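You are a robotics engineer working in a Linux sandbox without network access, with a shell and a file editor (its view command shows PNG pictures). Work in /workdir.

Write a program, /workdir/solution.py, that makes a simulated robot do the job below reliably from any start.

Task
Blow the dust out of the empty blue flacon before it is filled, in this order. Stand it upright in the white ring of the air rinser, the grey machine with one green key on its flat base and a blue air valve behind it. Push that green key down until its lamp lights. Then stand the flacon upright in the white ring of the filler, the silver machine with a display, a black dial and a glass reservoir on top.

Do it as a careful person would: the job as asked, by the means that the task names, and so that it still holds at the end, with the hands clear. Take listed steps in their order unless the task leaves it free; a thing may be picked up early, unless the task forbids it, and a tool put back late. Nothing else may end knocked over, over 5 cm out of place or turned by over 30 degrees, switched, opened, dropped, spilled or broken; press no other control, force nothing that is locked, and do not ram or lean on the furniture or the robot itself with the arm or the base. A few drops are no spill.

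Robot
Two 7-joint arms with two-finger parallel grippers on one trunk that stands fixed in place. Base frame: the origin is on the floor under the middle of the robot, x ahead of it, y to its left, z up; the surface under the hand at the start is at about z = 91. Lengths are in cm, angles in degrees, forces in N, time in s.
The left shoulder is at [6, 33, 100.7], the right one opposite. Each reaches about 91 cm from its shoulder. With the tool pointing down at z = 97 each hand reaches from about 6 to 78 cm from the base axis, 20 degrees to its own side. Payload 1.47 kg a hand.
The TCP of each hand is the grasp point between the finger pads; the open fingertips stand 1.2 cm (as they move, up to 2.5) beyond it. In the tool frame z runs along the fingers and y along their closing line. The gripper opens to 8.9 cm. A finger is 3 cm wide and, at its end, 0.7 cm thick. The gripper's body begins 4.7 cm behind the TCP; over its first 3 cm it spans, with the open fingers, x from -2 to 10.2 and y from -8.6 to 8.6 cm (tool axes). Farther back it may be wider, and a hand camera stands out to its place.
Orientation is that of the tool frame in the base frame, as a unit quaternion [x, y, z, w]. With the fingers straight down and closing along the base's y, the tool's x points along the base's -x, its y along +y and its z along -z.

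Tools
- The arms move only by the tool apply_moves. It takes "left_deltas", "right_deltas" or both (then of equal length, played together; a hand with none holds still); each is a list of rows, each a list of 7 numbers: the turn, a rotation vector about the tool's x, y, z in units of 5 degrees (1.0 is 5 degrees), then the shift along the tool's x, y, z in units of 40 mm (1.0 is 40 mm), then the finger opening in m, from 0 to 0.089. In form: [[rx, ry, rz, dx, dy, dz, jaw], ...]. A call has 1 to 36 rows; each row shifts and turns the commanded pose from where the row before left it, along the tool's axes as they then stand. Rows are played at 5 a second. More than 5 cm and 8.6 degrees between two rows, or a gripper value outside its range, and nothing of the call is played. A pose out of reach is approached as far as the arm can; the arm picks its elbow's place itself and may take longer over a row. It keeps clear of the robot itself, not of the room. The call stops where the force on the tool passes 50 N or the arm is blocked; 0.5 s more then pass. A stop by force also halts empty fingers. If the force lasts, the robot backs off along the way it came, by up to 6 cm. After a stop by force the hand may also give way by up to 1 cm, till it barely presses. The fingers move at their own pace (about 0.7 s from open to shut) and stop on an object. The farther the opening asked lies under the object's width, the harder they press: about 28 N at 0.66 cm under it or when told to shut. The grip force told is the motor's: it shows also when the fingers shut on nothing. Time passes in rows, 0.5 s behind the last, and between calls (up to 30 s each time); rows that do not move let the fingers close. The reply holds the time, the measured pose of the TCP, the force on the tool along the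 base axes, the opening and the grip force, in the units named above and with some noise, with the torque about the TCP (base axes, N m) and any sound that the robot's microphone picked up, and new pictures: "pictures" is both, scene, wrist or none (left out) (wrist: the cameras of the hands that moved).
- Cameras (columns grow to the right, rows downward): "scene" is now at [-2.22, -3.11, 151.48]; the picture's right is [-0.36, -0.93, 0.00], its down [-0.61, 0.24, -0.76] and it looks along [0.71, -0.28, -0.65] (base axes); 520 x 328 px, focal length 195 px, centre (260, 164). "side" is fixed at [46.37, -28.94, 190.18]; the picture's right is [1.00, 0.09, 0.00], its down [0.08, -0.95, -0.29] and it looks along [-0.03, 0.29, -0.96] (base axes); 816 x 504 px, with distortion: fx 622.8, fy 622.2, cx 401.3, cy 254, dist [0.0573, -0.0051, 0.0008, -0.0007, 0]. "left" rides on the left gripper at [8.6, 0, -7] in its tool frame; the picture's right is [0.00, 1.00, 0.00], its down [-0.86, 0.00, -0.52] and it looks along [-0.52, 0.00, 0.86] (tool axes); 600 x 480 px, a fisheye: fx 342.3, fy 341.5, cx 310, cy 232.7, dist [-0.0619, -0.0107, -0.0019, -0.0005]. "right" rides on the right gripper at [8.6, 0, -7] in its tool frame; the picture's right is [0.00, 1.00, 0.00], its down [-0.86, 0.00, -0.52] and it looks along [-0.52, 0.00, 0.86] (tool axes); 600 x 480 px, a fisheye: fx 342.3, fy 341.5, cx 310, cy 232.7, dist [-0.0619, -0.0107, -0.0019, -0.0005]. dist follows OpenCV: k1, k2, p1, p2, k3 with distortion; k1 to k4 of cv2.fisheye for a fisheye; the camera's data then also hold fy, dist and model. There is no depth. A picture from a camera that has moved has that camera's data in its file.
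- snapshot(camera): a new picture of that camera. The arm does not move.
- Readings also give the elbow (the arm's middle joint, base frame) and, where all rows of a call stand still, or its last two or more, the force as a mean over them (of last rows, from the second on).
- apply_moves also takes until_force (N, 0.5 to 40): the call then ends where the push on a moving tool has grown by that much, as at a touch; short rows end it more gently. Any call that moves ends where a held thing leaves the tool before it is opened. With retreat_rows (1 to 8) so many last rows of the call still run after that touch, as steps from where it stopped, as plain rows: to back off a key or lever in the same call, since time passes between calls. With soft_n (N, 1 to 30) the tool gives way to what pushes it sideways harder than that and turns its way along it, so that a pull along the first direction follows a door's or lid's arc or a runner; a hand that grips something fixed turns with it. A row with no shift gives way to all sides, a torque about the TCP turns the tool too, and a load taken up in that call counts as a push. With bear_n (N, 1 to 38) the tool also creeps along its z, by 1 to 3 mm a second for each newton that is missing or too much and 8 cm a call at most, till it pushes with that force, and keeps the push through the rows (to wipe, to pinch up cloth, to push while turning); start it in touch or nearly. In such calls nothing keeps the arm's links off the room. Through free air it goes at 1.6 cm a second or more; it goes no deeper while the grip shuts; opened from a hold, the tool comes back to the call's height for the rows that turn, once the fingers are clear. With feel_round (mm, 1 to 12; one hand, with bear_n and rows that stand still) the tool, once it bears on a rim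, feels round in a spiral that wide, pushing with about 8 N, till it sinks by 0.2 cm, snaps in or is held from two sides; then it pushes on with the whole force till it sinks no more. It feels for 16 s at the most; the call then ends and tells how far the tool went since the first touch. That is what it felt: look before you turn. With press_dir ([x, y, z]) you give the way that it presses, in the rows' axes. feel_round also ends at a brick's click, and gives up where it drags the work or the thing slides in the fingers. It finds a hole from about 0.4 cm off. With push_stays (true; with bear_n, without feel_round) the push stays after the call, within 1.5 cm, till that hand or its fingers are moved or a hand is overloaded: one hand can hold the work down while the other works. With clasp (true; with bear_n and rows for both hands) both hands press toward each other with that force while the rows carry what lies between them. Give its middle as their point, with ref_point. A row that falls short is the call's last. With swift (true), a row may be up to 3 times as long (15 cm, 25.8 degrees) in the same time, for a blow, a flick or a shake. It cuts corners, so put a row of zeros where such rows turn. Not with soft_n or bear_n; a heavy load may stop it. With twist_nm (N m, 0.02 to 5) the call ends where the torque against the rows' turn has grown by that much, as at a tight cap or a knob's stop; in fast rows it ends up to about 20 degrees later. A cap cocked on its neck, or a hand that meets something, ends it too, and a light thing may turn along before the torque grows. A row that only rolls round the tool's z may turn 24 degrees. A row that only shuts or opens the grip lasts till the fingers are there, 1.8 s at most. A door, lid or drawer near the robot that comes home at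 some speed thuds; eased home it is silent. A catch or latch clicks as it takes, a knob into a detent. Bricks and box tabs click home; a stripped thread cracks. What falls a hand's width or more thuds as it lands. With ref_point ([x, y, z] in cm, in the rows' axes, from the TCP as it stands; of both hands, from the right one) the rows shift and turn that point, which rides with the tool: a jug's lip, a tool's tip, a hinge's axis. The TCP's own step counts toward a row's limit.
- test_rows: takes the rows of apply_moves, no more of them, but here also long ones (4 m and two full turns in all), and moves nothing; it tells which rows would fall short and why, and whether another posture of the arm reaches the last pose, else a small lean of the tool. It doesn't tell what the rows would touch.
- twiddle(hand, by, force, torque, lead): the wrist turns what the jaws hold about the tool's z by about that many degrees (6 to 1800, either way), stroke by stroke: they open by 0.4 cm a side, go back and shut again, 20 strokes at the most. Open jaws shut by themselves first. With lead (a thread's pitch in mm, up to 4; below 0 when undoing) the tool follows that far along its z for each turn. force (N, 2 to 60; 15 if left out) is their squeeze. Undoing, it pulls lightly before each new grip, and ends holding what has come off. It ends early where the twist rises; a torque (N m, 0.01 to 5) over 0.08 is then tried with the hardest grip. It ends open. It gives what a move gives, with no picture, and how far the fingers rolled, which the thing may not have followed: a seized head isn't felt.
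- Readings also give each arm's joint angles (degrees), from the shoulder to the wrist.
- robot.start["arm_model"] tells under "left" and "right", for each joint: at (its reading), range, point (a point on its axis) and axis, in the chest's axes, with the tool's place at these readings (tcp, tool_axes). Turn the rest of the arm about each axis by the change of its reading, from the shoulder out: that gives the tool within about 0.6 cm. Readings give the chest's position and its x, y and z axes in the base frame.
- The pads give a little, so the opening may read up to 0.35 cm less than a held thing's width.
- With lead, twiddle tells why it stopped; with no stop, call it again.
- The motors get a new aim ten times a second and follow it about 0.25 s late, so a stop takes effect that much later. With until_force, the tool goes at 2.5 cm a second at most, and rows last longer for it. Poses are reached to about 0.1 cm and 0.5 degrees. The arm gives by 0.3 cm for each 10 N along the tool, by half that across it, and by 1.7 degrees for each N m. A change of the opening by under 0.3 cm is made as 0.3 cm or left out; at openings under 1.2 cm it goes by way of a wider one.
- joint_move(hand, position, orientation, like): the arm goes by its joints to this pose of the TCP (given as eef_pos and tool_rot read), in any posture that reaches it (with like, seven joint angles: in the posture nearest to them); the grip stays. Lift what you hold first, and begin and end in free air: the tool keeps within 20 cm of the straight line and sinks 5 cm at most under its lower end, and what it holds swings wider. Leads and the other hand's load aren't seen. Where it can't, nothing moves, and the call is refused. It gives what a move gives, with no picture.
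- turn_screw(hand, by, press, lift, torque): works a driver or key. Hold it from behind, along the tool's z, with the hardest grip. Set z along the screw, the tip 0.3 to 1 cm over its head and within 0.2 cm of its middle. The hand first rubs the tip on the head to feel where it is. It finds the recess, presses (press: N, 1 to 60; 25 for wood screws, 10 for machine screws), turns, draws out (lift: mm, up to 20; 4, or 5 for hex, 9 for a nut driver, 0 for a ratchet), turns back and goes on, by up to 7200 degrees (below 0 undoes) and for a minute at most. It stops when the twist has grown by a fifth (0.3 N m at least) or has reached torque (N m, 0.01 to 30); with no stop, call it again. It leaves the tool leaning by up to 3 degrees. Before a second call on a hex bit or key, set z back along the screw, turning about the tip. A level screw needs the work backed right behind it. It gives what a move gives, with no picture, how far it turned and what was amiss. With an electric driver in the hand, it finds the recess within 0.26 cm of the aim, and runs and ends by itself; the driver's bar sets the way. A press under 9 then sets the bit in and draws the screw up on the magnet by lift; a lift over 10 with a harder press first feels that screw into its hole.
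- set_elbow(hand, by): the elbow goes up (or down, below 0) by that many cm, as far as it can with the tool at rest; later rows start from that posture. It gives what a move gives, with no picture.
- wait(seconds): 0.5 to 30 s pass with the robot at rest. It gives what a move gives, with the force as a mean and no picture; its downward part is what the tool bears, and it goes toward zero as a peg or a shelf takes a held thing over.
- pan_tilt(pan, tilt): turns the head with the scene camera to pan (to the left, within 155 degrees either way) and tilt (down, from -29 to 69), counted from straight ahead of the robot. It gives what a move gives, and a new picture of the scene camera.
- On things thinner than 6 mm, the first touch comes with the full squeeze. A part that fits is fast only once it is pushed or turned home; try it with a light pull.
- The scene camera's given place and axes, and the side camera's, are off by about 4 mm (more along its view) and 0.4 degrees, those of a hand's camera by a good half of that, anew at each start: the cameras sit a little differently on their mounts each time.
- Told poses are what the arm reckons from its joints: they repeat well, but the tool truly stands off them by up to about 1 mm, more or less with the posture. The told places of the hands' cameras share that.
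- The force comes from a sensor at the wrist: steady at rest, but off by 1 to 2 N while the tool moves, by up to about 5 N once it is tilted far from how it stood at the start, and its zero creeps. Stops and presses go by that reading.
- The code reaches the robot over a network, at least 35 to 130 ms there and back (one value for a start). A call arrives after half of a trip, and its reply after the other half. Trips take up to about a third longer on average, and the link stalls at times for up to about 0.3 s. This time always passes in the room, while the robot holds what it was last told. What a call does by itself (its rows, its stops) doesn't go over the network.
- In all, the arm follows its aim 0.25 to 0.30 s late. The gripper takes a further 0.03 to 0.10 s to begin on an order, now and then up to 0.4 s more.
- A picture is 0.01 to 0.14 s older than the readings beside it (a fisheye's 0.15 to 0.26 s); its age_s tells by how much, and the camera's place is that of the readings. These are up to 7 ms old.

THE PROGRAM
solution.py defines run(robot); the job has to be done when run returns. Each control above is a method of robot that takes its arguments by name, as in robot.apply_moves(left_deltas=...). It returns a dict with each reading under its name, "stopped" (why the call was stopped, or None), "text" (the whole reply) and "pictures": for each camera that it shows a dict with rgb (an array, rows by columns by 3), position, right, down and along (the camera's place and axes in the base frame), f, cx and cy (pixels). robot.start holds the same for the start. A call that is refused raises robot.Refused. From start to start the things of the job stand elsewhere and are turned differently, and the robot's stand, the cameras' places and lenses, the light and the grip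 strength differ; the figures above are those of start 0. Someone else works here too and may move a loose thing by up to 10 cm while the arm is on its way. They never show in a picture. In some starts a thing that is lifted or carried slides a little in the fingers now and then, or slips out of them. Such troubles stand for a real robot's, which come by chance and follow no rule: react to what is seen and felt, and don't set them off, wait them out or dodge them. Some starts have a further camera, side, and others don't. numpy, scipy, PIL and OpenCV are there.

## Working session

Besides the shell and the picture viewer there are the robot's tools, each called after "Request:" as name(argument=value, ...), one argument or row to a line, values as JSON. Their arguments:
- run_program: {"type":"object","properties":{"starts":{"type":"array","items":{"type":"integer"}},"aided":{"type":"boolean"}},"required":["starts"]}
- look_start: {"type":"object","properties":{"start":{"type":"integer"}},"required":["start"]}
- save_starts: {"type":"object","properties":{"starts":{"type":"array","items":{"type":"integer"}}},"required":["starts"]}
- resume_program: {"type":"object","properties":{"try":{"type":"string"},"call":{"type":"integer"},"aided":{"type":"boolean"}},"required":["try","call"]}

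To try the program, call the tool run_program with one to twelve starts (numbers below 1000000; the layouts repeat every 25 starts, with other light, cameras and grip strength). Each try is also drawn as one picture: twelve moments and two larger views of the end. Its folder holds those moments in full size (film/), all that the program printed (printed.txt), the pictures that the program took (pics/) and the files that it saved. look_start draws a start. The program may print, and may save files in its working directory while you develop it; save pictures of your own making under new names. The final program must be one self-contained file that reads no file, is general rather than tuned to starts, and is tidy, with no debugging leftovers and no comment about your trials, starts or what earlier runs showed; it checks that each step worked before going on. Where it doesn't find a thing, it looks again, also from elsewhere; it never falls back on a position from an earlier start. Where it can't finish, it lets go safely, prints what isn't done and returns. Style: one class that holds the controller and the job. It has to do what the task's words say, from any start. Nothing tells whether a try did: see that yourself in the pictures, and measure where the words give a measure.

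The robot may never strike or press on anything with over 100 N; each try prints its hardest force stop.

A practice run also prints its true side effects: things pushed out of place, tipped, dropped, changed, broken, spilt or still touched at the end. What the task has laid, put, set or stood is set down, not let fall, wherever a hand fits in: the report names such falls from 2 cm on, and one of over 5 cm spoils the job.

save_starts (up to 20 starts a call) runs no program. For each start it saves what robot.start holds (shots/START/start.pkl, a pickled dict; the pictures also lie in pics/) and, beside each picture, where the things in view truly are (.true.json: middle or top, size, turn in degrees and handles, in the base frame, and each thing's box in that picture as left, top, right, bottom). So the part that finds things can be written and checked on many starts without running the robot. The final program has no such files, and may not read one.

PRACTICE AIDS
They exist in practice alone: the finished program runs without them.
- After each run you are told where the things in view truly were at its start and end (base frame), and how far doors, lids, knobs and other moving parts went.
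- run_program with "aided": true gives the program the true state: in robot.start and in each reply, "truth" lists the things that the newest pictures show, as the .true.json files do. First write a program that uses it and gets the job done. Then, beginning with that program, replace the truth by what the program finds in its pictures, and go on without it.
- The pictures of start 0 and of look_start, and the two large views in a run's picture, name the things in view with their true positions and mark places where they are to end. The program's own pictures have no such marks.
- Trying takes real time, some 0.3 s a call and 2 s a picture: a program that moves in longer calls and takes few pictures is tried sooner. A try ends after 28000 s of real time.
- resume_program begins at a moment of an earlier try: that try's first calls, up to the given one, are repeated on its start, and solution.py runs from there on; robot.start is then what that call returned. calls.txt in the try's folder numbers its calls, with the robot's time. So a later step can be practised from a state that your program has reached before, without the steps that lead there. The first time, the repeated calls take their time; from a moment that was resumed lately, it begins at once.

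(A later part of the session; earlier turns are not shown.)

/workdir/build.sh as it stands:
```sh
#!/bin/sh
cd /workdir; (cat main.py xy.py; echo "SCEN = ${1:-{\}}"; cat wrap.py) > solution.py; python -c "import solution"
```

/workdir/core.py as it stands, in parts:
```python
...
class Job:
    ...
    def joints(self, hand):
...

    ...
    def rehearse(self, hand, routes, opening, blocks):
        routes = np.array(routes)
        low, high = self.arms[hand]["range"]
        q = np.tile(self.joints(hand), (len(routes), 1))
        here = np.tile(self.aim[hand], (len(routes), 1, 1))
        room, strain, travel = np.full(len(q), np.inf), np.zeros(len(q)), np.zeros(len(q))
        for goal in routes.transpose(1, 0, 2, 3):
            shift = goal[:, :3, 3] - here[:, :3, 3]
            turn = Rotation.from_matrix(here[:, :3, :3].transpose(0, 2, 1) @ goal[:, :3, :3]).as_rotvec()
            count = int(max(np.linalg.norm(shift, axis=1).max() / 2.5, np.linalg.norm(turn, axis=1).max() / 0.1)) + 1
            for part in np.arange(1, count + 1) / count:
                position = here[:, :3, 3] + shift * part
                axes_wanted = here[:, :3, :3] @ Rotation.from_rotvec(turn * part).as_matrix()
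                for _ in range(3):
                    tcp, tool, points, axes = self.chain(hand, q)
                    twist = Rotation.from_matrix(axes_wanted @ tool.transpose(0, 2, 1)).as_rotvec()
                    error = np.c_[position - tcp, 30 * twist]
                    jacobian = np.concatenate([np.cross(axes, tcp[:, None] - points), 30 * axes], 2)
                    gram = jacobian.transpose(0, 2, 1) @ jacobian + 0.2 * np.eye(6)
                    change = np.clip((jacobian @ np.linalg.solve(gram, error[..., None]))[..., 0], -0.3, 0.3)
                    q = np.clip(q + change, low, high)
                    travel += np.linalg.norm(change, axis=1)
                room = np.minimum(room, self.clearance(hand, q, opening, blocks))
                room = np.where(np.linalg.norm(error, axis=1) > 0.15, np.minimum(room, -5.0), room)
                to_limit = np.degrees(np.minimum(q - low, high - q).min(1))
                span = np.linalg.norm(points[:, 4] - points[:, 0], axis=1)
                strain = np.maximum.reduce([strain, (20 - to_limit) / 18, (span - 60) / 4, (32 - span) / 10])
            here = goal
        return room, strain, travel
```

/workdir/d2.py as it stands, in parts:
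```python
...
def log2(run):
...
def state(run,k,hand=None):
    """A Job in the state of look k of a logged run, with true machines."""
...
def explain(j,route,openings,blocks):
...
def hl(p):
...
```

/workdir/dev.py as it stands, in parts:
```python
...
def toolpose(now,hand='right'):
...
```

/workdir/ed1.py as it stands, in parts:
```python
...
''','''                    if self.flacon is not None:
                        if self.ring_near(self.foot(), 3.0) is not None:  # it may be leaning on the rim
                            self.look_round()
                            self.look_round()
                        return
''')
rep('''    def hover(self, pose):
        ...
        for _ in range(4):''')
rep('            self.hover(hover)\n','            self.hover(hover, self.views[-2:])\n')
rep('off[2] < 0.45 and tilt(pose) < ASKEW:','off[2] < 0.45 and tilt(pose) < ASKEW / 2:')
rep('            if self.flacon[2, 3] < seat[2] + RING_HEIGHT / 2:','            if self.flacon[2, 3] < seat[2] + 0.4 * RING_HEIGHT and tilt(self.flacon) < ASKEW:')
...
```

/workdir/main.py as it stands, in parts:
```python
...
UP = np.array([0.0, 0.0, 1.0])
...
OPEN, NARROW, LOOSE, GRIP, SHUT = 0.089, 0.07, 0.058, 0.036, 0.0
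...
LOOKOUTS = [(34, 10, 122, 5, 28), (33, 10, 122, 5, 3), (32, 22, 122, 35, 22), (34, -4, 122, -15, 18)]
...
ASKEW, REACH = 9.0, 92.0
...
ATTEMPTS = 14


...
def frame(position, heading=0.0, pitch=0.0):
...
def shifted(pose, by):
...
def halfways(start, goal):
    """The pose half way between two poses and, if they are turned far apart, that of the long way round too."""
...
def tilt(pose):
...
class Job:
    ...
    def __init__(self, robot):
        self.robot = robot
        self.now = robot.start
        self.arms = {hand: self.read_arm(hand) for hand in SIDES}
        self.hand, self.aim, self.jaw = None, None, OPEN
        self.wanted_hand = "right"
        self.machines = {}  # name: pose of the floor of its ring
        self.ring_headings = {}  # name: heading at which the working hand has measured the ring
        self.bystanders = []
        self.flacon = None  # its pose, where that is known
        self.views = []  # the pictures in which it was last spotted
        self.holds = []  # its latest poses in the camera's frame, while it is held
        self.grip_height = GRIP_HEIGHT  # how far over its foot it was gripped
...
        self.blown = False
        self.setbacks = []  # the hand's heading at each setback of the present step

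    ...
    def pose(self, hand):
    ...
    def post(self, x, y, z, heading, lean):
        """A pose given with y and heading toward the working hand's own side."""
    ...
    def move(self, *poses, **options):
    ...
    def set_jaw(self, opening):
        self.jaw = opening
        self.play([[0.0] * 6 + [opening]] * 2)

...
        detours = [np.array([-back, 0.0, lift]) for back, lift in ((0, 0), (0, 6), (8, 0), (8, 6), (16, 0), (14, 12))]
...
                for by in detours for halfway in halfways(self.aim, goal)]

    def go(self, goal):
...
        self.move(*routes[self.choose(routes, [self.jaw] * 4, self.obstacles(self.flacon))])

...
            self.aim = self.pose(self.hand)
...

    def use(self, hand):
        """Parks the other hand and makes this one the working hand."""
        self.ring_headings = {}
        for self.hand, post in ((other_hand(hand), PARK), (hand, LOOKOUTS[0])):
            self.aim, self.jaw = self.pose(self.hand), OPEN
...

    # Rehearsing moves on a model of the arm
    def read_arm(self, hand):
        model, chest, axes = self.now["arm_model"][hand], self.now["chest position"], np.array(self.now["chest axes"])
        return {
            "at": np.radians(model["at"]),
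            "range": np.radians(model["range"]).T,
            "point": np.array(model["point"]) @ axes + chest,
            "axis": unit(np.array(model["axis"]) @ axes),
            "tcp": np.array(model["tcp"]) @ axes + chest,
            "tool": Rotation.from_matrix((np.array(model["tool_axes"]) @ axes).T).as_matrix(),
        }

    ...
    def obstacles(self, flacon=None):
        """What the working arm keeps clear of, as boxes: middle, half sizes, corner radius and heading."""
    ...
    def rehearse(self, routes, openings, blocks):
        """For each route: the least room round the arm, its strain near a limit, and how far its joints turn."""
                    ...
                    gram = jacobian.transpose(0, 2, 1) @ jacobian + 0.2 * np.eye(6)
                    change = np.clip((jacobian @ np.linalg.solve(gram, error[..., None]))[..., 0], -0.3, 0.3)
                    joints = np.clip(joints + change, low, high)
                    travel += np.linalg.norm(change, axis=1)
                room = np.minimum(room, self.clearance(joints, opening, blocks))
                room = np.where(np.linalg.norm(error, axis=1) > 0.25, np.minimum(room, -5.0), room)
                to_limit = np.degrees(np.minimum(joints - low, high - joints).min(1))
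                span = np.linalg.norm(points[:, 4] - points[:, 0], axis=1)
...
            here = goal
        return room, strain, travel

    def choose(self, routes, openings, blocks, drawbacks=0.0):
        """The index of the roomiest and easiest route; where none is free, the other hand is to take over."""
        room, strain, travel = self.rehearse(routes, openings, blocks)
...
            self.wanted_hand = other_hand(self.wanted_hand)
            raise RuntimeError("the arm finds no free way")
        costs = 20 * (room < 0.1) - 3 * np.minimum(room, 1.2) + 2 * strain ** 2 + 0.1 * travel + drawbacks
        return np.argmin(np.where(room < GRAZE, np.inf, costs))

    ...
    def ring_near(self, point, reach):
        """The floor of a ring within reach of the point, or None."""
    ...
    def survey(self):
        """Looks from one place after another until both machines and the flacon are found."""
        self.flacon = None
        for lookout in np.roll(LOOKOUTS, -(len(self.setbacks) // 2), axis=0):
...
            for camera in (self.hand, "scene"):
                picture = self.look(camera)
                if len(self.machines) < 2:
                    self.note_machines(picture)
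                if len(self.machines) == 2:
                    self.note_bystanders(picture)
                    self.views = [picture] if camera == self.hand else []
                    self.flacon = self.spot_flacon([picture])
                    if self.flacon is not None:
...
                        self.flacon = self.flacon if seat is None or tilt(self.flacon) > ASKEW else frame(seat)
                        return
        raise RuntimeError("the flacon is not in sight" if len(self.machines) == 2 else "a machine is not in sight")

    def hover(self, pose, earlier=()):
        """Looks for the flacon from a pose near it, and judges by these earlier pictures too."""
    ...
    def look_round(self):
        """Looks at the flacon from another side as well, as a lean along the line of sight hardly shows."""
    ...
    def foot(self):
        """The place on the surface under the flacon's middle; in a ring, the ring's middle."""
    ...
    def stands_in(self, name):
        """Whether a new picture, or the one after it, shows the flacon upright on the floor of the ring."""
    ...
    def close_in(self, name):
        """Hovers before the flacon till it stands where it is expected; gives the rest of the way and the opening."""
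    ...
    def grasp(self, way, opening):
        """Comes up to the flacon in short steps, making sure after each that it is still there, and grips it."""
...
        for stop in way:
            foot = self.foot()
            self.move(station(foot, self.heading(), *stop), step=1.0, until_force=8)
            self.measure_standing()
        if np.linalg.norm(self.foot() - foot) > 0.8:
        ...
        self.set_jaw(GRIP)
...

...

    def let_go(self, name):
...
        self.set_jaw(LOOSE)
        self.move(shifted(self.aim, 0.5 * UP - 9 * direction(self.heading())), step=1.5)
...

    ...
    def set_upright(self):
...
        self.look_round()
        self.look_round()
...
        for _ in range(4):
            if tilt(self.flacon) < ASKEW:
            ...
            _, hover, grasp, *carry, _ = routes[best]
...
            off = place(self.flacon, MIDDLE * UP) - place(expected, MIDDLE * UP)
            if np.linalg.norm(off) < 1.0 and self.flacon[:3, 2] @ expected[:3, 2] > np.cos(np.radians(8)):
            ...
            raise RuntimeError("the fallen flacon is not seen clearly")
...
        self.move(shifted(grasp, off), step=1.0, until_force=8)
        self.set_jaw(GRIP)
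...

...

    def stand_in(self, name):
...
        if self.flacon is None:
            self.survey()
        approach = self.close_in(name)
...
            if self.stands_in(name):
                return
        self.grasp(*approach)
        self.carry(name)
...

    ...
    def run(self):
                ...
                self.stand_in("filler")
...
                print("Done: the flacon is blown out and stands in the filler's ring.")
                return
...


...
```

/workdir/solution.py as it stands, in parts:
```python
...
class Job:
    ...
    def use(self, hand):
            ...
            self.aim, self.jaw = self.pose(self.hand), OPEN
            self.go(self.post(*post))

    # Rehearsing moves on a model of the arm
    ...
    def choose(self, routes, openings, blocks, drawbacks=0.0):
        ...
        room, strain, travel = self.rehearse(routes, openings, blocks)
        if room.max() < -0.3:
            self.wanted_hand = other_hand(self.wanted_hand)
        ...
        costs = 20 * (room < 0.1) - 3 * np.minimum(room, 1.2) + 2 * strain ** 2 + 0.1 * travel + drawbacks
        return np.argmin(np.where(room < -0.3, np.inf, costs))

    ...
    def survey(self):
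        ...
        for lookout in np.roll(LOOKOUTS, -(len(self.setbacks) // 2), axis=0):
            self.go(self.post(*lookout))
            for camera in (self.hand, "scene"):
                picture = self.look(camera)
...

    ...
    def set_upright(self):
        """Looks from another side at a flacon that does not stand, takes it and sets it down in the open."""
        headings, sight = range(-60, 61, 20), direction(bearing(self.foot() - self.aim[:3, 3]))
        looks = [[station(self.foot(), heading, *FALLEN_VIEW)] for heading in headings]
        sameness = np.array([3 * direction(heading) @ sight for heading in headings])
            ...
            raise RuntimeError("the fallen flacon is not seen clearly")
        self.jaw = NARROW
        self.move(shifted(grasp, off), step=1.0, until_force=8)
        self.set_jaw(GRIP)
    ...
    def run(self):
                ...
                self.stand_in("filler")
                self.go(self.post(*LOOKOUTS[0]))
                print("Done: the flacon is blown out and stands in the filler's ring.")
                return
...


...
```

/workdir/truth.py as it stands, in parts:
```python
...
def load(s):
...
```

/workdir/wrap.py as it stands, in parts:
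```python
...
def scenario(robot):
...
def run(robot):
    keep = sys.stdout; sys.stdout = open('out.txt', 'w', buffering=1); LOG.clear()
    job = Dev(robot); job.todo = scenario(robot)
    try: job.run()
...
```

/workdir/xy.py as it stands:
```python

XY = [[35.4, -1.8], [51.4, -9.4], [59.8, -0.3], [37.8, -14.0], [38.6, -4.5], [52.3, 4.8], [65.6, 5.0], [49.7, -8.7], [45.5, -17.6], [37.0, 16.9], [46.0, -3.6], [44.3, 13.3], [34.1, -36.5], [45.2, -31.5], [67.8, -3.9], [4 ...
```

```bash
cd /workdir && cat > ed4.py <<'E'
s=open('main.py').read()
def rep(a,b):
    global s
    assert s.count(a)==1,(s.count(a),a); s=s.replace(a,b)
rep('''                        if self.ring_near(self.foot(), 3.0) is not None:  # it may be leaning on the rim
                            self.look_round()
                            self.look_round()
                        return
''','''                        seat = self.ring_near(self.foot(), 3.0)
                        self.flacon = self.flacon if seat is None or tilt(self.flacon) > ASKEW else frame(seat)
                        return
''')
rep('''        """Looks from another side at a flacon that does not stand, takes it and sets it down in the open."""
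        self.look_round()
        for _ in range(4):''','''        """Looks from two more sides at a flacon that does not stand, takes it and sets it down in the open."""
        self.look_round()
        self.look_round()
        sides = self.views[-2:]
        for _ in range(4):''')
rep('            self.hover(hover, self.views[-2:])\n','            self.hover(hover, sides)\n')
rep('''        self.blown = False
''','''        self.seated = None  # the machine in whose ring the hand has set it down
        self.blown = False
''')
rep('''        self.jaw = opening
        for stop in way:''','''        self.jaw, self.seated = opening, None
        for stop in way:''')
rep('''        self.jaw = NARROW
        self.move(shifted(grasp, off)''','''        self.jaw, self.seated = NARROW, None
        self.move(shifted(grasp, off)''')
rep('''    def let_go(self, name):
        self.holds = []
''','''    def let_go(self, name):
        self.holds, self.seated = [], name
''')
rep('''    def stand_in(self, name):
        if self.flacon is None:
            self.survey()
        approach = self.close_in(name)
        if np.linalg.norm(self.foot() - self.machines[name][:3, 3]) < 1.5 and self.stands_in(name):
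            return
''','''    def stand_in(self, name):
        """Stands the flacon in a ring; one that has fallen into it may lean on the rim, and is set in anew."""
        if self.flacon is None:
            self.survey()
        approach = self.close_in(name)
        if self.seated == name and np.linalg.norm(self.foot() - self.machines[name][:3, 3]) < 1.5:
            if self.stands_in(name):
                return
''')
rep('''    def go(self, goal):
        """Takes the empty hand to a pose, directly or by a detour."""
        detours = [np.array([-back, 0.0, lift]) for back, lift in ((0, 0), (0, 6), (8, 0), (8, 6), (16, 0), (14, 12))]
        routes = [[shifted(self.aim, by), shifted(halfway, by), shifted(goal, by), goal]
                  for by in detours for halfway in halfways(self.aim, goal)]
        self.move(*routes[self.choose(routes, [self.jaw] * 4, self.obstacles(self.flacon))])
''','''    def routes_to(self, goal):
        """The direct route to a pose, and detours that lie higher or farther back."""
        detours = [np.array([-back, 0.0, lift]) for back, lift in ((0, 0), (0, 6), (8, 0), (8, 6), (16, 0), (14, 12))]
        return [[shifted(self.aim, by), shifted(halfway, by), shifted(goal, by), goal]
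                for by in detours for halfway in halfways(self.aim, goal)]

    def go(self, goal):
        routes = self.routes_to(goal)
        self.move(*routes[self.choose(routes, [self.jaw] * 4, self.obstacles(self.flacon))])

    def go_to_post(self, post):
        """Takes the empty hand to a post in the air; a wrist that is wound up is first unwound in the open."""
        goal = self.post(*post)
        if self.rehearse(self.routes_to(goal), [self.jaw] * 4, self.obstacles(self.flacon))[0].max() < GRAZE:
            clear = self.post(*LOOKOUTS[0])
            self.go(shifted(self.aim, (clear - self.aim)[:3, 3]))
            self.now = self.robot.joint_move(hand=self.hand, position=clear[:3, 3].tolist(),
                                             orientation=Rotation.from_matrix(clear[:3, :3]).as_quat().tolist(),
                                             like=list(self.robot.start[self.hand + "_joint angles"]))
            self.aim = self.pose(self.hand)
        self.go(goal)
''')
rep('            self.go(self.post(*post))\n','            self.go_to_post(post)\n')
rep('            self.go(self.post(*lookout))\n','            self.go_to_post(lookout)\n')
rep('                self.go(self.post(*LOOKOUTS[0]))\n','                self.go_to_post(LOOKOUTS[0])\n')
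rep('        if room.max() < -0.3:','        if room.max() < GRAZE:')
rep('np.where(room < -0.3, np.inf, costs)','np.where(room < GRAZE, np.inf, costs)')
rep('''ATTEMPTS = 14
''','''# The least room that a route may leave in the arm's model, which is a little larger than the arm.
GRAZE = -0.3
ATTEMPTS = 14
''')
rep('''                strain = np.maximum.reduce([strain, (20 - to_limit) / 18, (span - 60) / 4, (32 - span) / 10])
''','''                wrist_bend = np.degrees(np.abs(joints[:, 5]))  # a straight wrist may flip over
                strain = np.maximum.reduce([strain, (20 - to_limit) / 18, (span - 60) / 4, (32 - span) / 10,
                                            (20 - wrist_bend) / 12])
''')
open('main.py','w').write(s)
E
python ed4.py; cat > t57.py <<'E'
from d2 import *
import glob
m=[]
for f in sorted(glob.glob('runs/01[04]_start*/log2.pkl')):
    L=pickle.load(open(f,'rb')); m.append((round(min(l[3]['right_joint angles'][5] for l in L)),f[5:-9]))
print(sorted(m))
j=state('022_start23',16); s=pickle.load(open('runs/023_start23/stuck.pkl','rb')); j.now={**j.now,**s}; j.aim=j.pose('right'); j.flacon=None
clear=j.post(*LOOKOUTS[0])
print(j.rehearse(j.routes_to(clear),[OPEN]*4,j.obstacles())[0])
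print(j.rehearse(j.routes_to(shifted(j.aim,(clear-j.aim)[:3,3])),[OPEN]*4,j.obstacles())[0])
E
python t57.py
```

```text
[(-6, '014_start27'), (12, '014_start30'), (14, '014_start32'), (21, '010_start24'), (22, '010_start23'), (23, '014_start26'), (24, '010_start14'), (25, '010_start17'), (25, '010_start19'), (26, '010_start13'), (26, '010_start18'), (26, '010_start22'), (26, '014_start31'), (26, '014_start35'), (27, '014_start25'), (27, '014_start34'), (27, '014_start36'), (33, '014_start28'), (33, '014_start33'), (34, '010_start20'), (34, '010_start21'), (34, '014_start29'), (36, '010_start15'), (39, '010_start16')]
[-5. -5. -5. -5. -5. -5.]
[-5.   -5.   11.73 -5.   11.11 -5.  ]
```

```bash
cd /workdir && cat > t58.py <<'E'
from d2 import *
for r in ('014_start27','014_start30','014_start32'):
    L=pickle.load(open(f'runs/{r}/log2.pkl','rb'))
    print(r,[(k,l[0][8:12] or l[0][:5],round(l[3]['right_joint angles'][5]),round(l[3]['right_joint angles'][4]),hl(toolpose(l[3],'right'))[0]) for k,l in enumerate(L) if l[3]['right_joint angles'][5]<24])
E
python t58.py; grep -h "plan #" runs/014_start27/out.txt runs/014_start30/out.txt
```

```text
014_start27 [(2, 'hover', -1, -36, 30), (3, 'stan', -6, -30, 30)]
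014_start30 [(1, 'ring', 21, -20, 21), (10, 'hold', 12, -39, 21), (11, 'hold', 16, -31, 21), (12, 'hold', 18, -29, 21), (13, 'hold', 20, -28, 21), (15, 'hold', 22, -26, 21), (16, 'n', 18, -34, 21), (23, 'hover', 20, -40, 20), (24, 'stan', 16, -42, 20), (25, 'stan', 14, -43, 20), (26, 'stan', 18, -38, 20), (30, 'hold', 22, -36, 20), (31, 'hold', 13, -52, 20), (33, 'hold', 16, -67, -19), (34, 'hold', 15, -62, -19), (35, 'hold', 14, -56, -19), (36, 'hold', 14, -52, -19), (37, 'hold', 13, -53, -19)]
014_start32 [(17, 'blow', 24, -27, 16), (18, 'n', 24, -27, 16), (19, 'blow', 19, -28, 16), (20, 'blow', 17, -30, 16), (21, 'n', 24, -27, 16), (22, 'ring', 23, -72, -20), (26, 'stan', 23, -75, 10), (27, 'stan', 22, -71, 10), (28, 'grasp', 22, -71, 10), (29, 'hold', 22, -71, 10), (30, 'hold', 22, -72, 10), (32, 'hold', 24, -93, -20), (33, 'hold', 19, -92, -20), (34, 'hold', 17, -92, -20), (35, 'hold', 16, -90, -20), (36, 'hold', 14, -88, -20), (37, 'hold', 14, -92, -20)]
   plan #89/133 room 0.9 strain 0.6 travel 8.8
   plan #12/19 room 0.9 strain 0.8 travel 7.0
   plan #7/19 room 0.9 strain 0.9 travel 5.6
   plan #78/133 room 0.9 strain 1.0 travel 7.2
   plan #11/19 room 0.9 strain 1.0 travel 5.9
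   plan #47/133 room 0.9 strain 0.9 travel 8.9
   plan #6/19 room 0.9 strain 0.7 travel 6.5
   plan #78/133 room 0.9 strain 0.8 travel 8.2
   plan #11/19 room 0.9 strain 0.8 travel 7.1
```

```bash
cd /workdir && cat > ed5.py <<'E'
s=open('main.py').read()
a='''                wrist_bend = np.degrees(np.abs(joints[:, 5]))  # a straight wrist may flip over
                strain = np.maximum.reduce([strain, (20 - to_limit) / 18, (span - 60) / 4, (32 - span) / 10,
                                            (20 - wrist_bend) / 12])
'''
assert a in s
s=s.replace(a,'''                strain = np.maximum.reduce([strain, (20 - to_limit) / 18, (span - 60) / 4, (32 - span) / 10])
''')
open('main.py','w').write(s)
E
python ed5.py; ./build.sh "{}"; python - <<'E'
import pickle
s=open('/workdir/solution.py').read()
m=pickle.load(open('/workdir/shots/23/start.pkl','rb'))
print('arm_model' in pickle.load(open('/workdir/runs/023_start23/stuck.pkl','rb')))
s=s.replace("job.todo = scenario(robot)","job.todo = []; job.now = dict(job.now); robot.start['right_joint angles'] = %r"%list(m['right_joint angles']))
open('/workdir/solution.py','w').write(s)
E
```

```text
True
```

Request:
resume_program(
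  try="022_start23",
  call=46,
  aided=true,
)

```text
start 23: the program ran to its end; ended at 390 s after 146 calls; force stops 0; side effects: none; picture: runs/024_start23/film.png
truly, at the start (base frame, cm): flacon middle [55.6, 8.0, 94.9], turned -8.0 degrees; air rinser nest top [77.0, 18.0, 93.0], turned -90.0 degrees; blow key of the air rinser middle [71.5, 11.4, 93.4], slid to -0.0 (shut 0.0, open 0.3); filler nest top [77.0, -23.0, 93.0], turned -90.0 degrees; polishing cloth middle [57.7, 34.2, 91.1], its own corners [[66.0, 25.4, 91.1], [66.6, 42.1, 91.2], [49.9, 42.8, 91.1], [49.3, 26.1, 91.2]], 100% lying open
truly, at the end (base frame, cm): flacon middle [76.8, -23.0, 96.9], turned -75.0 degrees; air rinser nest top [77.0, 18.0, 93.0], turned -90.0 degrees; blow key of the air rinser middle [71.5, 11.4, 93.4], slid to -0.0 (shut 0.0, open 0.3); filler nest top [77.0, -23.0, 93.0], turned -90.0 degrees
truly, parts that move: blow key of the air rinser slides from 0 (shut) to 3 (open) mm: -0 at the start, -0 to 3 on the way, -0 at the end; dose dial of the flacon filler turns from 0 (shut) to 120 (open) degrees: 0 at the start, 0 to 0 on the way, 0 at the end; top left bottling bench drawer slides from 0 (shut) to 475 (open) mm: 0 at the start, 0 to 0 on the way, 0 at the end; air valve of the air rinser turns from 0 (shut) to 90 (open) degrees: 90 at the start, 90 to 90 on the way, 90 at the end; fill key of the flacon filler slides from 0 (shut) to 3 (open) mm: -0 at the start, -0 to -0 on the way, -0 at the end; power switch of the flacon filler turns from 0 (shut) to 50 (open) degrees: -0 at the start, -0 to -0 on the way, -0 at the end; second left bottling bench drawer slides from 0 (shut) to 475 (open) mm: 0 at the start,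 0 to 0 on the way, 0 at the end
Setback: the flacon is not seen in the fingers.
Done: the flacon is blown out and stands in the filler's ring.
time
390.4
```

```bash
cd /workdir && cp main.py solution.py; grep -n joint_move runs/024_start23/calls.txt; grep -v "look_round #\|   go #" runs/024_start23/out.txt | cut -c1-165 | awk '/Setback/{f=NR} {a[NR]=$0} END{for(i=1;i<=NR;i++) if(a[i]~/set_upright/ || (i>=f-7 && i<=f+3)) print a[i]}'
```

```text
49:49 121.5 s joint_move
68:68 189.2 s joint_move
   set_upright #230/456 room 1.0 strain 0.1 travel 6.4 (-137, 0) (95, -2)
   set_upright #0/272 room 0.6 strain 0.0 travel 5.6 (-83, -37) (-45, 54)
 34 320.2 measure_standing q0.72 op7.00 at [77.2  17.42 92.99] rel [ 4.74  0.   -5.44] ax [-0.4 -0.1] err [-0.   -0.52 -0.01] tilt 0
 35 322.6 measure_standing q0.60 op7.00 at [77.28 17.6  93.12] rel [ 1.36  0.07 -5.02] ax [ 1.  -0.6] err [ 0.23 -0.42  0.12] tilt 0
 37 324.6 measure_hold     q0.66 op4.39 at [77.24 17.38 93.08] rel [ 1.27 -0.28 -5.1 ] ax [ 1.3 -1.5] err [ 0.08 -0.55 -0.02] tilt 2
 38 326.3 measure_hold     q0.66 op4.39 at [77.22 17.1  94.27] rel [ 1.26 -0.32 -5.16] ax [ 0.2 -1.3] err [-0.01 -0.51 -0.03] tilt 2
 39 327.5 measure_hold     q0.64 op4.39 at [77.32 17.43 94.55] rel [ 1.41 -0.33 -5.14] ax [-1.2 -1.4] err [-0.   -0.52 -0.05] tilt 2
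 40 331.4 measure_hold     q0.33 op4.08 None err [61.8, 17.2, 96.0] tilt 28
 40 331.4 measure_hold     q0.36 op4.08 None err [61.8, 17.2, 96.0] tilt 28
Setback: the flacon is not seen in the fingers.
   stop stopped in row 8 (right hand): the force on the tool changed [-0.4, -0.3, 0.8] []
 41 344.8 survey           q0.60 op8.87 at [63.27 16.24 90.98] rel [ 26.87  28.6  -31.  ] ax [2.5 0.8] err [-0.38 -0.95 -0.02] tilt 0
   plan #9/19 room 1.1 strain 0.0 travel 6.7
```

```bash
cd /workdir && ./build.sh "{23:[('rinser',1.0,0),('filler',1.0,0)], 2:[('rinser',-1.1,0),('filler',0.3,0,1.0)], 12:[('rinser',0.0,0),('filler',1.1,0)]}"
```

```text
(no output)
```

Request:
run_program(
  starts=[23,2,12],
  aided=true,
)

```text
start 23: the program ran to its end; ended at 545 s after 266 calls; force stops 0; side effects: none; picture: runs/025_start23/film.png
truly, at the start (base frame, cm): flacon middle [55.6, 8.0, 94.9], turned -8.0 degrees; air rinser nest top [77.0, 18.0, 93.0], turned -90.0 degrees; blow key of the air rinser middle [71.5, 11.4, 93.4], slid to -0.0 (shut 0.0, open 0.3); filler nest top [77.0, -23.0, 93.0], turned -90.0 degrees; polishing cloth middle [57.7, 34.2, 91.1], its own corners [[66.0, 25.4, 91.1], [66.6, 42.1, 91.2], [49.9, 42.8, 91.1], [49.3, 26.1, 91.2]], 100% lying open
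truly, at the end (base frame, cm): flacon middle [76.9, -23.1, 96.9], turned 14.0 degrees; air rinser nest top [77.0, 18.0, 93.0], turned -90.0 degrees; blow key of the air rinser middle [71.5, 11.4, 93.4], slid to -0.0 (shut 0.0, open 0.3); filler nest top [77.0, -23.0, 93.0], turned -90.0 degrees
truly, parts that move: blow key of the air rinser slides from 0 (shut) to 3 (open) mm: -0 at the start, -0 to 3 on the way, -0 at the end; air valve of the air rinser turns from 0 (shut) to 90 (open) degrees: 90 at the start, 90 to 90 on the way, 90 at the end; top left bottling bench drawer slides from 0 (shut) to 475 (open) mm: 0 at the start, 0 to 0 on the way, 0 at the end; second left bottling bench drawer slides from 0 (shut) to 475 (open) mm: 0 at the start, 0 to 0 on the way, 0 at the end; dose dial of the flacon filler turns from 0 (shut) to 120 (open) degrees: 0 at the start, 0 to 0 on the way, 0 at the end; fill key of the flacon filler slides from 0 (shut) to 3 (open) mm: -0 at the start, -0 to -0 on the way, -0 at the end; power switch of the flacon filler turns from 0 (shut) to 50 (open) degrees: -0 at the start, -0 to -0 on the way, -0 at the end
Setback: injected.
Setback: a move was stopped (stopped in row 3 (right hand): the force on the tool changed by as much as was as
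Setback: injected.
Setback: the flacon has slid in the fingers.
Setback: the carry was stopped (stopped in row 6 (right hand): the held thing left the tool; the commanded pos
Done: the flacon is blown out and stands in the filler's ring.
time
544.7

start 2: the program ran to its end; ended at 163 s after 88 calls; force stops 0; side effects: flacon tipped; picture: runs/025_start2/film.png
truly, at the start (base frame, cm): flacon middle [59.8, -0.3, 94.9], turned -108.0 degrees; air rinser nest top [72.0, 23.0, 93.0], turned -90.0 degrees; blow key of the air rinser middle [66.5, 16.4, 93.4], slid to -0.0 (shut 0.0, open 0.3); filler nest top [72.0, -18.0, 93.0], turned -90.0 degrees; dose dial of the flacon filler middle [67.9, -27.8, 97.2], turned to 0.0 degrees (shut 0.0, open 120.0); polishing cloth middle [52.7, 39.3, 91.1], its own corners [[61.0, 30.4, 91.1], [61.5, 47.1, 91.2], [44.8, 47.8, 91.1], [44.3, 31.1, 91.2]], 100% lying open; power switch of the flacon filler middle [71.6, -36.0, 105.9], turned to -0.0 degrees (shut 0.0, open 50.0)
truly, at the end (base frame, cm): flacon middle [53.7, 3.4, 93.1], turned -41.0 degrees; air rinser nest top [72.0, 23.0, 93.0], turned -90.0 degrees; blow key of the air rinser middle [66.5, 16.4, 93.4], slid to -0.0 (shut 0.0, open 0.3); filler nest top [72.0, -18.0, 93.0], turned -90.0 degrees; dose dial of the flacon filler middle [67.9, -27.8, 97.2], turned to 0.0 degrees (shut 0.0, open 120.0); top left bottling bench drawer middle [67.7, 18.6, 78.7], slid to 0.0 (shut 0.0, open 47.5); air valve of the air rinser middle [85.8, 23.0, 113.5], turned to 90.0 degrees (shut 0.0, open 90.0); polishing cloth middle [52.7, 39.3, 91.1], its own corners [[61.0, 30.4, 91.1], [61.5, 47.1, 91.2], [44.8, 47.8, 91.1], [44.3, 31.1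, 91.2]], 100% lying open; fill key of the flacon filler middle [68.6, -35.5, 95.8], slid to -0.0 (shut 0.0, open 0.3); power switch of the flacon filler middle [71.6, -36.0, 105.9], turned to -0.0 degrees (shut 0.0, open 50.0)
truly, parts that move: blow key of the air rinser slides from 0 (shut) to 3 (open) mm: -0 at the start, -0 to -0 on the way, -0 at the end; dose dial of the flacon filler turns from 0 (shut) to 120 (open) degrees: 0 at the start, 0 to 0 on the way, 0 at the end; power switch of the flacon filler turns from 0 (shut) to 50 (open) degrees: -0 at the start, -0 to -0 on the way, -0 at the end; air valve of the air rinser turns from 0 (shut) to 90 (open) degrees: 90 at the start, 90 to 90 on the way, 90 at the end; top left bottling bench drawer slides from 0 (shut) to 475 (open) mm: 0 at the start, 0 to 0 on the way, 0 at the end; second left bottling bench drawer slides from 0 (shut) to 475 (open) mm: 0 at the start, 0 to 0 on the way, 0 at the end; fill key of the flacon filler slides from 0 (shut) to 3 (open) mm: -0 at the start, -0 to -0 on the way, -0 at the end
Setback: the carry was stopped (stopped in row 7 (right hand): the held thing left the tool; the commanded pos
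Setback: injected.
Setback: the arm finds no free way.
Setback: the arm finds no free way.
Setback: the arm finds no free way.
Setback: the arm finds no free way.
Setback: the arm finds no free way.
Setback: the arm finds no free way.
Setback: the arm finds no free way.
Setback: the arm finds no free way.
Setback: the arm finds no free way.
Setback: the arm finds no free way.
Setback: the arm finds no free way.
Setback: the arm finds no free way.
Not done: the flacon does not stand in the filler's ring and is not blown out.
time
163.2

start 12: the program ran to its end; ended at 248 s after 167 calls; force stops 0; side effects: none; picture: runs/025_start12/film.png
truly, at the start (base frame, cm): flacon middle [34.1, -36.5, 94.9], turned -145.0 degrees; air rinser nest top [52.0, 18.0, 93.0], turned -90.0 degrees; blow key of the air rinser middle [46.5, 11.4, 93.4], slid to -0.0 (shut 0.0, open 0.3); filler nest top [52.0, -23.0, 93.0], turned -90.0 degrees; power switch of the flacon filler middle [51.6, -41.0, 105.9], turned to -0.0 degrees (shut 0.0, open 50.0); dose dial of the flacon filler middle [47.9, -32.8, 97.2], turned to 0.0 degrees (shut 0.0, open 120.0); air valve of the air rinser middle [65.8, 18.0, 113.5], turned to 90.0 degrees (shut 0.0, open 90.0); fill key of the flacon filler middle [48.6, -40.5, 95.8], slid to -0.0 (shut 0.0, open 0.3); polishing cloth middle [32.7, 34.3, 91.1], its own corners [[41.0, 25.4, 91.1], [41.5, 42.1, 91.2], [24.8, 42.8, 91.1], [24.3, 26.1, 91.2]], 100% lying open; top left bottling bench drawer middle [47.7, 13.6, 78.7], slid to 0.0 (shut 0.0, open 47.5)
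truly, at the end (base frame, cm): flacon middle [52.1, -23.0, 96.9], turned -46.0 degrees; air rinser nest top [52.0, 18.0, 93.0], turned -90.0 degrees; blow key of the air rinser middle [46.5, 11.4, 93.4], slid to -0.0 (shut 0.0, open 0.3); filler nest top [52.0, -23.0, 93.0], turned -90.0 degrees; polishing cloth middle [32.7, 34.3, 91.1], its own corners [[41.0, 25.4, 91.1], [41.5, 42.1, 91.2], [24.8, 42.8, 91.1], [24.3, 26.1, 91.2]], 100% lying open; dose dial of the flacon filler middle [47.9, -32.8, 97.2], turned to 0.0 degrees (shut 0.0, open 120.0); power switch of the flacon filler middle [51.6, -41.0, 105.9], turned to -0.0 degrees (shut 0.0, open 50.0); fill key of the flacon filler middle [48.6, -40.5, 95.8], slid to -0.0 (shut 0.0, open 0.3); air valve of the air rinser middle [65.8, 18.0, 113.5], turned to 90.0 degrees (shut 0.0, open 90.0)
truly, parts that move: blow key of the air rinser slides from 0 (shut) to 3 (open) mm: -0 at the start, -0 to 3 on the way, -0 at the end; power switch of the flacon filler turns from 0 (shut) to 50 (open) degrees: -0 at the start, -0 to -0 on the way, -0 at the end; dose dial of the flacon filler turns from 0 (shut) to 120 (open) degrees: 0 at the start, 0 to 0 on the way, 0 at the end; air valve of the air rinser turns from 0 (shut) to 90 (open) degrees: 90 at the start, 90 to 90 on the way, 90 at the end; fill key of the flacon filler slides from 0 (shut) to 3 (open) mm: -0 at the start, -0 to -0 on the way, -0 at the end; top left bottling bench drawer slides from 0 (shut) to 475 (open) mm: 0 at the start, 0 to 0 on the way, 0 at the end; second left bottling bench drawer slides from 0 (shut) to 475 (open) mm: 0 at the start, 0 to 0 on the way, 0 at the end; pump switch of the vacuum tester turns from 0 (shut) to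 50 (open) degrees: -0 at the start, -0 to -0 on the way, -0 at the end
Setback: the flacon is not where it was.
Setback: injected.
Setback: injected.
Setback: the flacon has slid in the fingers.
Done: the flacon is blown out and stands in the filler's ring.
time
247.6
```

```bash
cd /workdir && cp main.py solution.py; cut -c1-170 runs/025_start2/out.txt | grep -v "measure_standing" | uniq | head -48; grep -c joint_move runs/025_start2/calls.txt; echo; grep -B7 -A3 "Setback: the carry" runs/025_start23/out.txt | cut -c1-170
```

```text
scenario 2 [('rinser', -1.1, 0), ('filler', 0.3, 0, 1.0)]
  0   7.1 survey           q0.80 op8.87 at [59.69  0.05 91.04] rel [ 24.75  12.26 -30.99] ax [1.5 0.4] err [-0.04  0.37  0.03] tilt 0
   plan #47/133 room 0.9 strain 0.9 travel 7.3
ring rinser right 21 q0.69 (array([71.61, 23.22, 93.26]), np.float64(0.6)) [-0.29  0.35  0.26]
   plan #6/19 room 0.8 strain 0.7 travel 5.1
  2  16.4 hover            q0.72 op8.87 at [59.58  0.08 91.12] rel [  8.01  -0.09 -14.87] ax [ 2.  -0.2] err [-0.25  0.2   0.12] tilt 0
  8  27.6 measure_hold     q0.73 op4.23 at [59.72  0.2  91.13] rel [ 1.3   0.21 -4.85] ax [ 0.1 -0.1] err [-0.3   0.17  0.13] tilt 0
   stop stopped in row 7 (right hand): the held thing left the tool; [-0.2, -0.3, 0.6] []
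Setback: the carry was stopped (stopped in row 7 (right hand): the held thing left the tool; the commanded pose is now the measured one).
  9  38.2 survey           q0.80 op8.87 at [59.69  0.29 91.01] rel [ 24.68  12.48 -31.02] ax [1.1 0.5] err [0.03 0.42 0.01] tilt 0
   plan #12/19 room 0.8 strain 0.6 travel 7.0
 10  42.0 hover            q0.77 op8.87 at [59.31  0.03 91.25] rel [  7.64  -0.08 -14.72] ax [-3.4 -0.4] err [-0.51  0.28  0.25] tilt 0
 16  52.8 measure_hold     q0.66 op4.32 at [59.33  0.28 91.21] rel [ 1.32  0.18 -4.86] ax [-0.7 -0. ] err [-0.24  0.2   0.21] tilt 0
 17  55.2 measure_hold     q0.68 op4.32 at [59.33  0.23 94.78] rel [ 1.27  0.19 -4.86] ax [-0.1  0.2] err [-0.31  0.22  0.18] tilt 1
 18  56.5 measure_hold     q0.67 op4.32 at [58.41  0.28 94.8 ] rel [ 1.3   0.15 -4.83] ax [-0.4  0.2] err [-0.24  0.22  0.2 ] tilt 1
 19  60.7 measure_hold     q0.63 op4.32 at [57.95 23.03 94.65] rel [ 1.16  0.15 -4.85] ax [2.1 0.6] err [-0.27  0.23  0.15] tilt 1
 20  63.4 measure_hold     q0.64 op4.32 at [65.25 23.17 94.83] rel [ 1.15  0.16 -4.85] ax [2.1 0.2] err [-0.25  0.24  0.13] tilt 0
INJECT ('rinser', -1.1, 0)
Setback: injected.
 21  79.7 survey           q0.61 op8.87 at [72.08 24.79 94.6 ] rel [ 35.94  38.03 -27.36] ax TILT 112 to 9 err [ 4.98  3.42 -2.84] tilt 72
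   look_round #5/7 room 2.8 strain 0.0 travel 2.0
 22  84.0 hover            q0.54 op8.87 at [68.71 21.93 96.87] rel [  3.29   0.53 -11.02] ax TILT 115 to 22 err [ 1.81 -0.03 -0.78] tilt 72
   look_round #3/7 room 3.1 strain 0.6 travel 1.2
 23  88.5 hover            q0.58 op8.87 at [73.75 23.94 94.97] rel [ 13.34   0.64 -12.96] ax TILT 72 to -160 err [-0.13  0.24  0.14] tilt 72
   set_upright #307/474 room 0.7 strain 0.6 travel 5.8 (20, 60) (50, 42)
   go #4/6 room 4.3 strain 0.4 travel 2.8
 24 101.2 hover            q0.62 op8.87 at [73.69 23.94 94.98] rel [12.06 -0.05 -5.92] ax TILT 72 to -160 err [-0.09  0.3   0.19] tilt 72
   stop stopped in row 23 (right hand): the force on the tool change [0.5, 0.2, -0.4] []
   no way go -5.0
Setback: the arm finds no free way.
   no way go -5.0
Setback: the arm finds no free way.
   no way go -5.0
Setback: the arm finds no free way.
   no way go -5.0
Setback: the arm finds no free way.
   no way go -5.0
Setback: the arm finds no free way.
   no way go -5.0
Setback: the arm finds no free way.
   no way go -5.0
Setback: the arm finds no free way.
   no way go -5.0
Setback: the arm finds no free way.
   no way go -5.0
Setback: the arm finds no free way.
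   no way go -5.0
Setback: the arm finds no free way.
0

 84 484.7 hover            q0.63 op8.87 at [ 63.41 -23.69  90.88] rel [  8.28   0.32 -15.12] ax [-1.3 -0.3] err [ 0.08 -0.52 -0.12] tilt 0
 85 488.4 measure_standing q0.60 op8.87 at [ 63.25 -23.56  91.04] rel [  3.63   0.08 -11.96] ax [ 0.6 -0.2] err [ 0.   -0.52  0.04] tilt 0
 86 490.4 measure_standing q0.64 op8.87 at [ 63.21 -23.52  90.98] rel [ 2.61  0.08 -9.51] ax [0.6 0.1] err [-0.05 -0.49 -0.02] tilt 0
 87 492.3 measure_standing q0.66 op8.87 at [ 63.2  -23.49  90.99] rel [ 1.83  0.06 -7.01] ax [1. 0.] err [-0.05 -0.48 -0.01] tilt 0
 88 494.1 measure_standing q0.60 op8.87 at [ 63.29 -23.5   90.98] rel [ 1.18  0.15 -5.06] ax [ 0.7 -0. ] err [ 0.   -0.43 -0.02] tilt 0
 90 495.6 measure_hold     q0.65 op4.39 at [ 63.04 -23.96  90.97] rel [ 1.28 -0.37 -5.1 ] ax [ 0.4 -0. ] err [ 0.05 -0.44 -0.03] tilt 0
   stop stopped in row 6 (right hand): the held thing left the tool; [-0.8, -1.6, -0.1] []
Setback: the carry was stopped (stopped in row 6 (right hand): the held thing left the tool; the commanded pose is now the measured one).
 91 506.6 survey           q0.66 op8.87 at [ 62.78 -24.32  90.99] rel [ 30.9  -11.69 -30.99] ax [1.5 0.1] err [-0.36 -0.66 -0.01] tilt 0
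   plan #5/19 room 1.1 strain 0.1 travel 5.0
 92 510.8 hover            q0.62 op8.87 at [ 63.11 -24.17  90.93] rel [  8.24   0.23 -15.06] ax [-1.8  0.2] err [ 0.03 -0.47 -0.07] tilt 0
```

```bash
cd /workdir && cat > solution.py <<'E'
import pickle
def run(robot):
    s={k:v for k,v in robot.start.items() if k not in ('pictures','text','truth')}
    pickle.dump(s,open('stuck.pkl','wb')); print(s['right_joint angles'],s['right_eef_pos'],s['right_tool_rot'],s['right_elbow'])
E
tail -32 runs/025_start2/calls.txt | head -10
```

```text
57 101.3 s snapshot
58 108.5 s apply_moves
59 110.5 s apply_moves
60 116.6 s apply_moves
61 123.0 s apply_moves
62 128.3 s apply_moves
63 129.7 s apply_moves
64 134.8 s apply_moves
65 135.9 s apply_moves
66 137.1 s apply_moves
```

Request:
resume_program(
  try="025_start2",
  call=66,
)

```text
start 2: the program ran to its end; ended at 137 s after 0 calls; force stops 0; side effects: flacon tipped; picture: runs/026_start2/film.png
truly, at the start (base frame, cm): flacon middle [59.8, -0.3, 94.9], turned -108.0 degrees; air rinser nest top [72.0, 23.0, 93.0], turned -90.0 degrees; blow key of the air rinser middle [66.5, 16.4, 93.4], slid to -0.0 (shut 0.0, open 0.3); filler nest top [72.0, -18.0, 93.0], turned -90.0 degrees; dose dial of the flacon filler middle [67.9, -27.8, 97.2], turned to 0.0 degrees (shut 0.0, open 120.0); polishing cloth middle [52.7, 39.3, 91.1], its own corners [[61.0, 30.4, 91.1], [61.5, 47.1, 91.2], [44.8, 47.8, 91.1], [44.3, 31.1, 91.2]], 100% lying open; power switch of the flacon filler middle [71.6, -36.0, 105.9], turned to -0.0 degrees (shut 0.0, open 50.0)
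truly, at the end (base frame, cm): flacon middle [53.7, 3.4, 93.1], turned -41.0 degrees; air rinser nest top [72.0, 23.0, 93.0], turned -90.0 degrees; blow key of the air rinser middle [66.5, 16.4, 93.4], slid to -0.0 (shut 0.0, open 0.3); filler nest top [72.0, -18.0, 93.0], turned -90.0 degrees; dose dial of the flacon filler middle [67.9, -27.8, 97.2], turned to 0.0 degrees (shut 0.0, open 120.0); top left bottling bench drawer middle [67.7, 18.6, 78.7], slid to 0.0 (shut 0.0, open 47.5); air valve of the air rinser middle [85.8, 23.0, 113.5], turned to 90.0 degrees (shut 0.0, open 90.0); polishing cloth middle [52.7, 39.3, 91.1], its own corners [[61.0, 30.4, 91.1], [61.5, 47.1, 91.2], [44.8, 47.8, 91.1], [44.3, 31.1, 91.2]], 100% lying open; fill key of the flacon filler middle [68.6, -35.5, 95.8], slid to -0.0 (shut 0.0, open 0.3); power switch of the flacon filler middle [71.6, -36.0, 105.9], turned to -0.0 degrees (shut 0.0, open 50.0)
truly, parts that move: blow key of the air rinser slides from 0 (shut) to 3 (open) mm: -0 at the start, -0 to -0 on the way, -0 at the end; dose dial of the flacon filler turns from 0 (shut) to 120 (open) degrees: 0 at the start, 0 to 0 on the way, 0 at the end; power switch of the flacon filler turns from 0 (shut) to 50 (open) degrees: -0 at the start, -0 to -0 on the way, -0 at the end; air valve of the air rinser turns from 0 (shut) to 90 (open) degrees: 90 at the start, 90 to 90 on the way, 90 at the end; top left bottling bench drawer slides from 0 (shut) to 475 (open) mm: 0 at the start, 0 to 0 on the way, 0 at the end; second left bottling bench drawer slides from 0 (shut) to 475 (open) mm: 0 at the start, 0 to 0 on the way, 0 at the end; fill key of the flacon filler slides from 0 (shut) to 3 (open) mm: -0 at the start,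 -0 to -0 on the way, -0 at the end
[53.7, 22.8, -38.0, 79.6, -136.9, -49.5, -46.4] [54.57, 1.88, 107.08] [-0.393, 0.847, 0.15, 0.323] [17.58, -22.69, 126.09]
```

```bash
cd /workdir && cp main.py solution.py; cat > t59.py <<'E'
from d2 import *
np.set_printoptions(suppress=True,precision=1,linewidth=200)
j=state('025_start2',24); s=pickle.load(open('runs/026_start2/stuck.pkl','rb')); j.now={**j.now,**s}; j.aim=j.pose('right'); j.flacon=None
print(hl(j.aim))
clear=j.post(*LOOKOUTS[0])
print(j.rehearse(j.routes_to(clear),[OPEN]*4,j.obstacles())[0])
R=j.routes_to(shifted(j.aim,(clear-j.aim)[:3,3]))
print(j.rehearse(R,[OPEN]*4,j.obstacles())[0])
rec=explain(j,R[1],[OPEN]*4,j.obstacles())
for r in rec[::2]: print(r[3],r[4])
E
python t59.py
```

```text
(50, 42)
[-5. -5. -5. -5. -5. -5.]
[-5. -5. -5. -5. -5. -5.]
room -5.0 strain 1.1 worst 11.1 block 19 [  6.  -33.   80.7   7.    7.   27. ] sphere 0 tcp [ 54.6   1.9 113.1] joints [  52.   27.  -41.   64. -138.  -61.  -39.] elbow [ 18.9 -21.9 125.1]
[ 54.6   1.9 109.1] [  53.7   23.7  -39.1   75.  -137.7  -53.1  -43.9]
[ 54.6   1.9 113.1] [  52.2   26.6  -40.7   64.1 -137.9  -60.7  -39.2]
[ 51.1  -0.1 115.6] [  58.4   17.9  -42.8   71.4 -144.1  -60.2  -37.1]
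[ 47.7  -2.1 118.1] [  65.1    9.6  -44.5   76.1 -152.2  -60.4  -32.3]
[ 44.3  -4.1 120.5] [  71.5    1.3  -44.    78.9 -162.5  -61.5  -24.8]
[ 40.9  -6.  123. ] [  75.3   -6.5  -39.6   80.5 -173.2  -64.1  -16.1]
[ 36.5  -7.  125.8] [  69.3  -11.8  -29.    80.9 -175.   -68.3  -11.1]
[ 33.1  -9.1 128.2] [  58.6  -15.3  -17.9   80.2 -175.   -73.2  -10.1]
[ 33.7  -9.6 124.1] [  51.8  -19.7  -13.1   92.2 -175.   -66.   -12.2]
```

```bash
cd /workdir && cat > ed6.py <<'E'
s=open('main.py').read()
a=s[s.index('    def go_to_post(self, post):'):s.index('    def use(self, hand):')]
s=s.replace(a,'''    def unwind(self):
        """Takes the hand up into the open, and the arm by its joints back to the posture that it began in."""
        home, parts = self.post(*LOOKOUTS[0]), np.linspace(0, 1, 6)
        x, y, z = (home - self.aim)[:3, 3]
        routes = [[shifted(self.aim, z * UP), shifted(self.aim, (part * x, part * y, z))] for part in parts]
        self.move(*routes[self.choose(routes, [self.jaw] * 2, self.obstacles(self.flacon), -4 * parts)])
        self.now = self.robot.joint_move(hand=self.hand, position=home[:3, 3].tolist(),
                                         orientation=Rotation.from_matrix(home[:3, :3]).as_quat().tolist(),
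                                         like=list(self.robot.start[self.hand + "_joint angles"]))
        self.aim = self.pose(self.hand)

    def go_to_post(self, post):
        """Takes the empty hand to a post in the air, by way of unwinding the arm if no route leads there."""
        goal = self.post(*post)
        if self.rehearse(self.routes_to(goal), [self.jaw] * 4, self.obstacles(self.flacon))[0].max() < GRAZE:
            self.unwind()
        self.go(goal)

''')
open('main.py','w').write(s)
E
python ed6.py; ./build.sh "{}"; python - <<'E'
import pickle
s=open('/workdir/solution.py').read()
m=pickle.load(open('/workdir/shots/2/start.pkl','rb'))
s=s.replace("job.todo = scenario(robot)","job.todo = [('filler',0.3,0,1.0)]; job.now = dict(job.now); robot.start['right_joint angles'] = %r"%list(m['right_joint angles']))
open('/workdir/solution.py','w').write(s)
E
```

```text
(no output)
```

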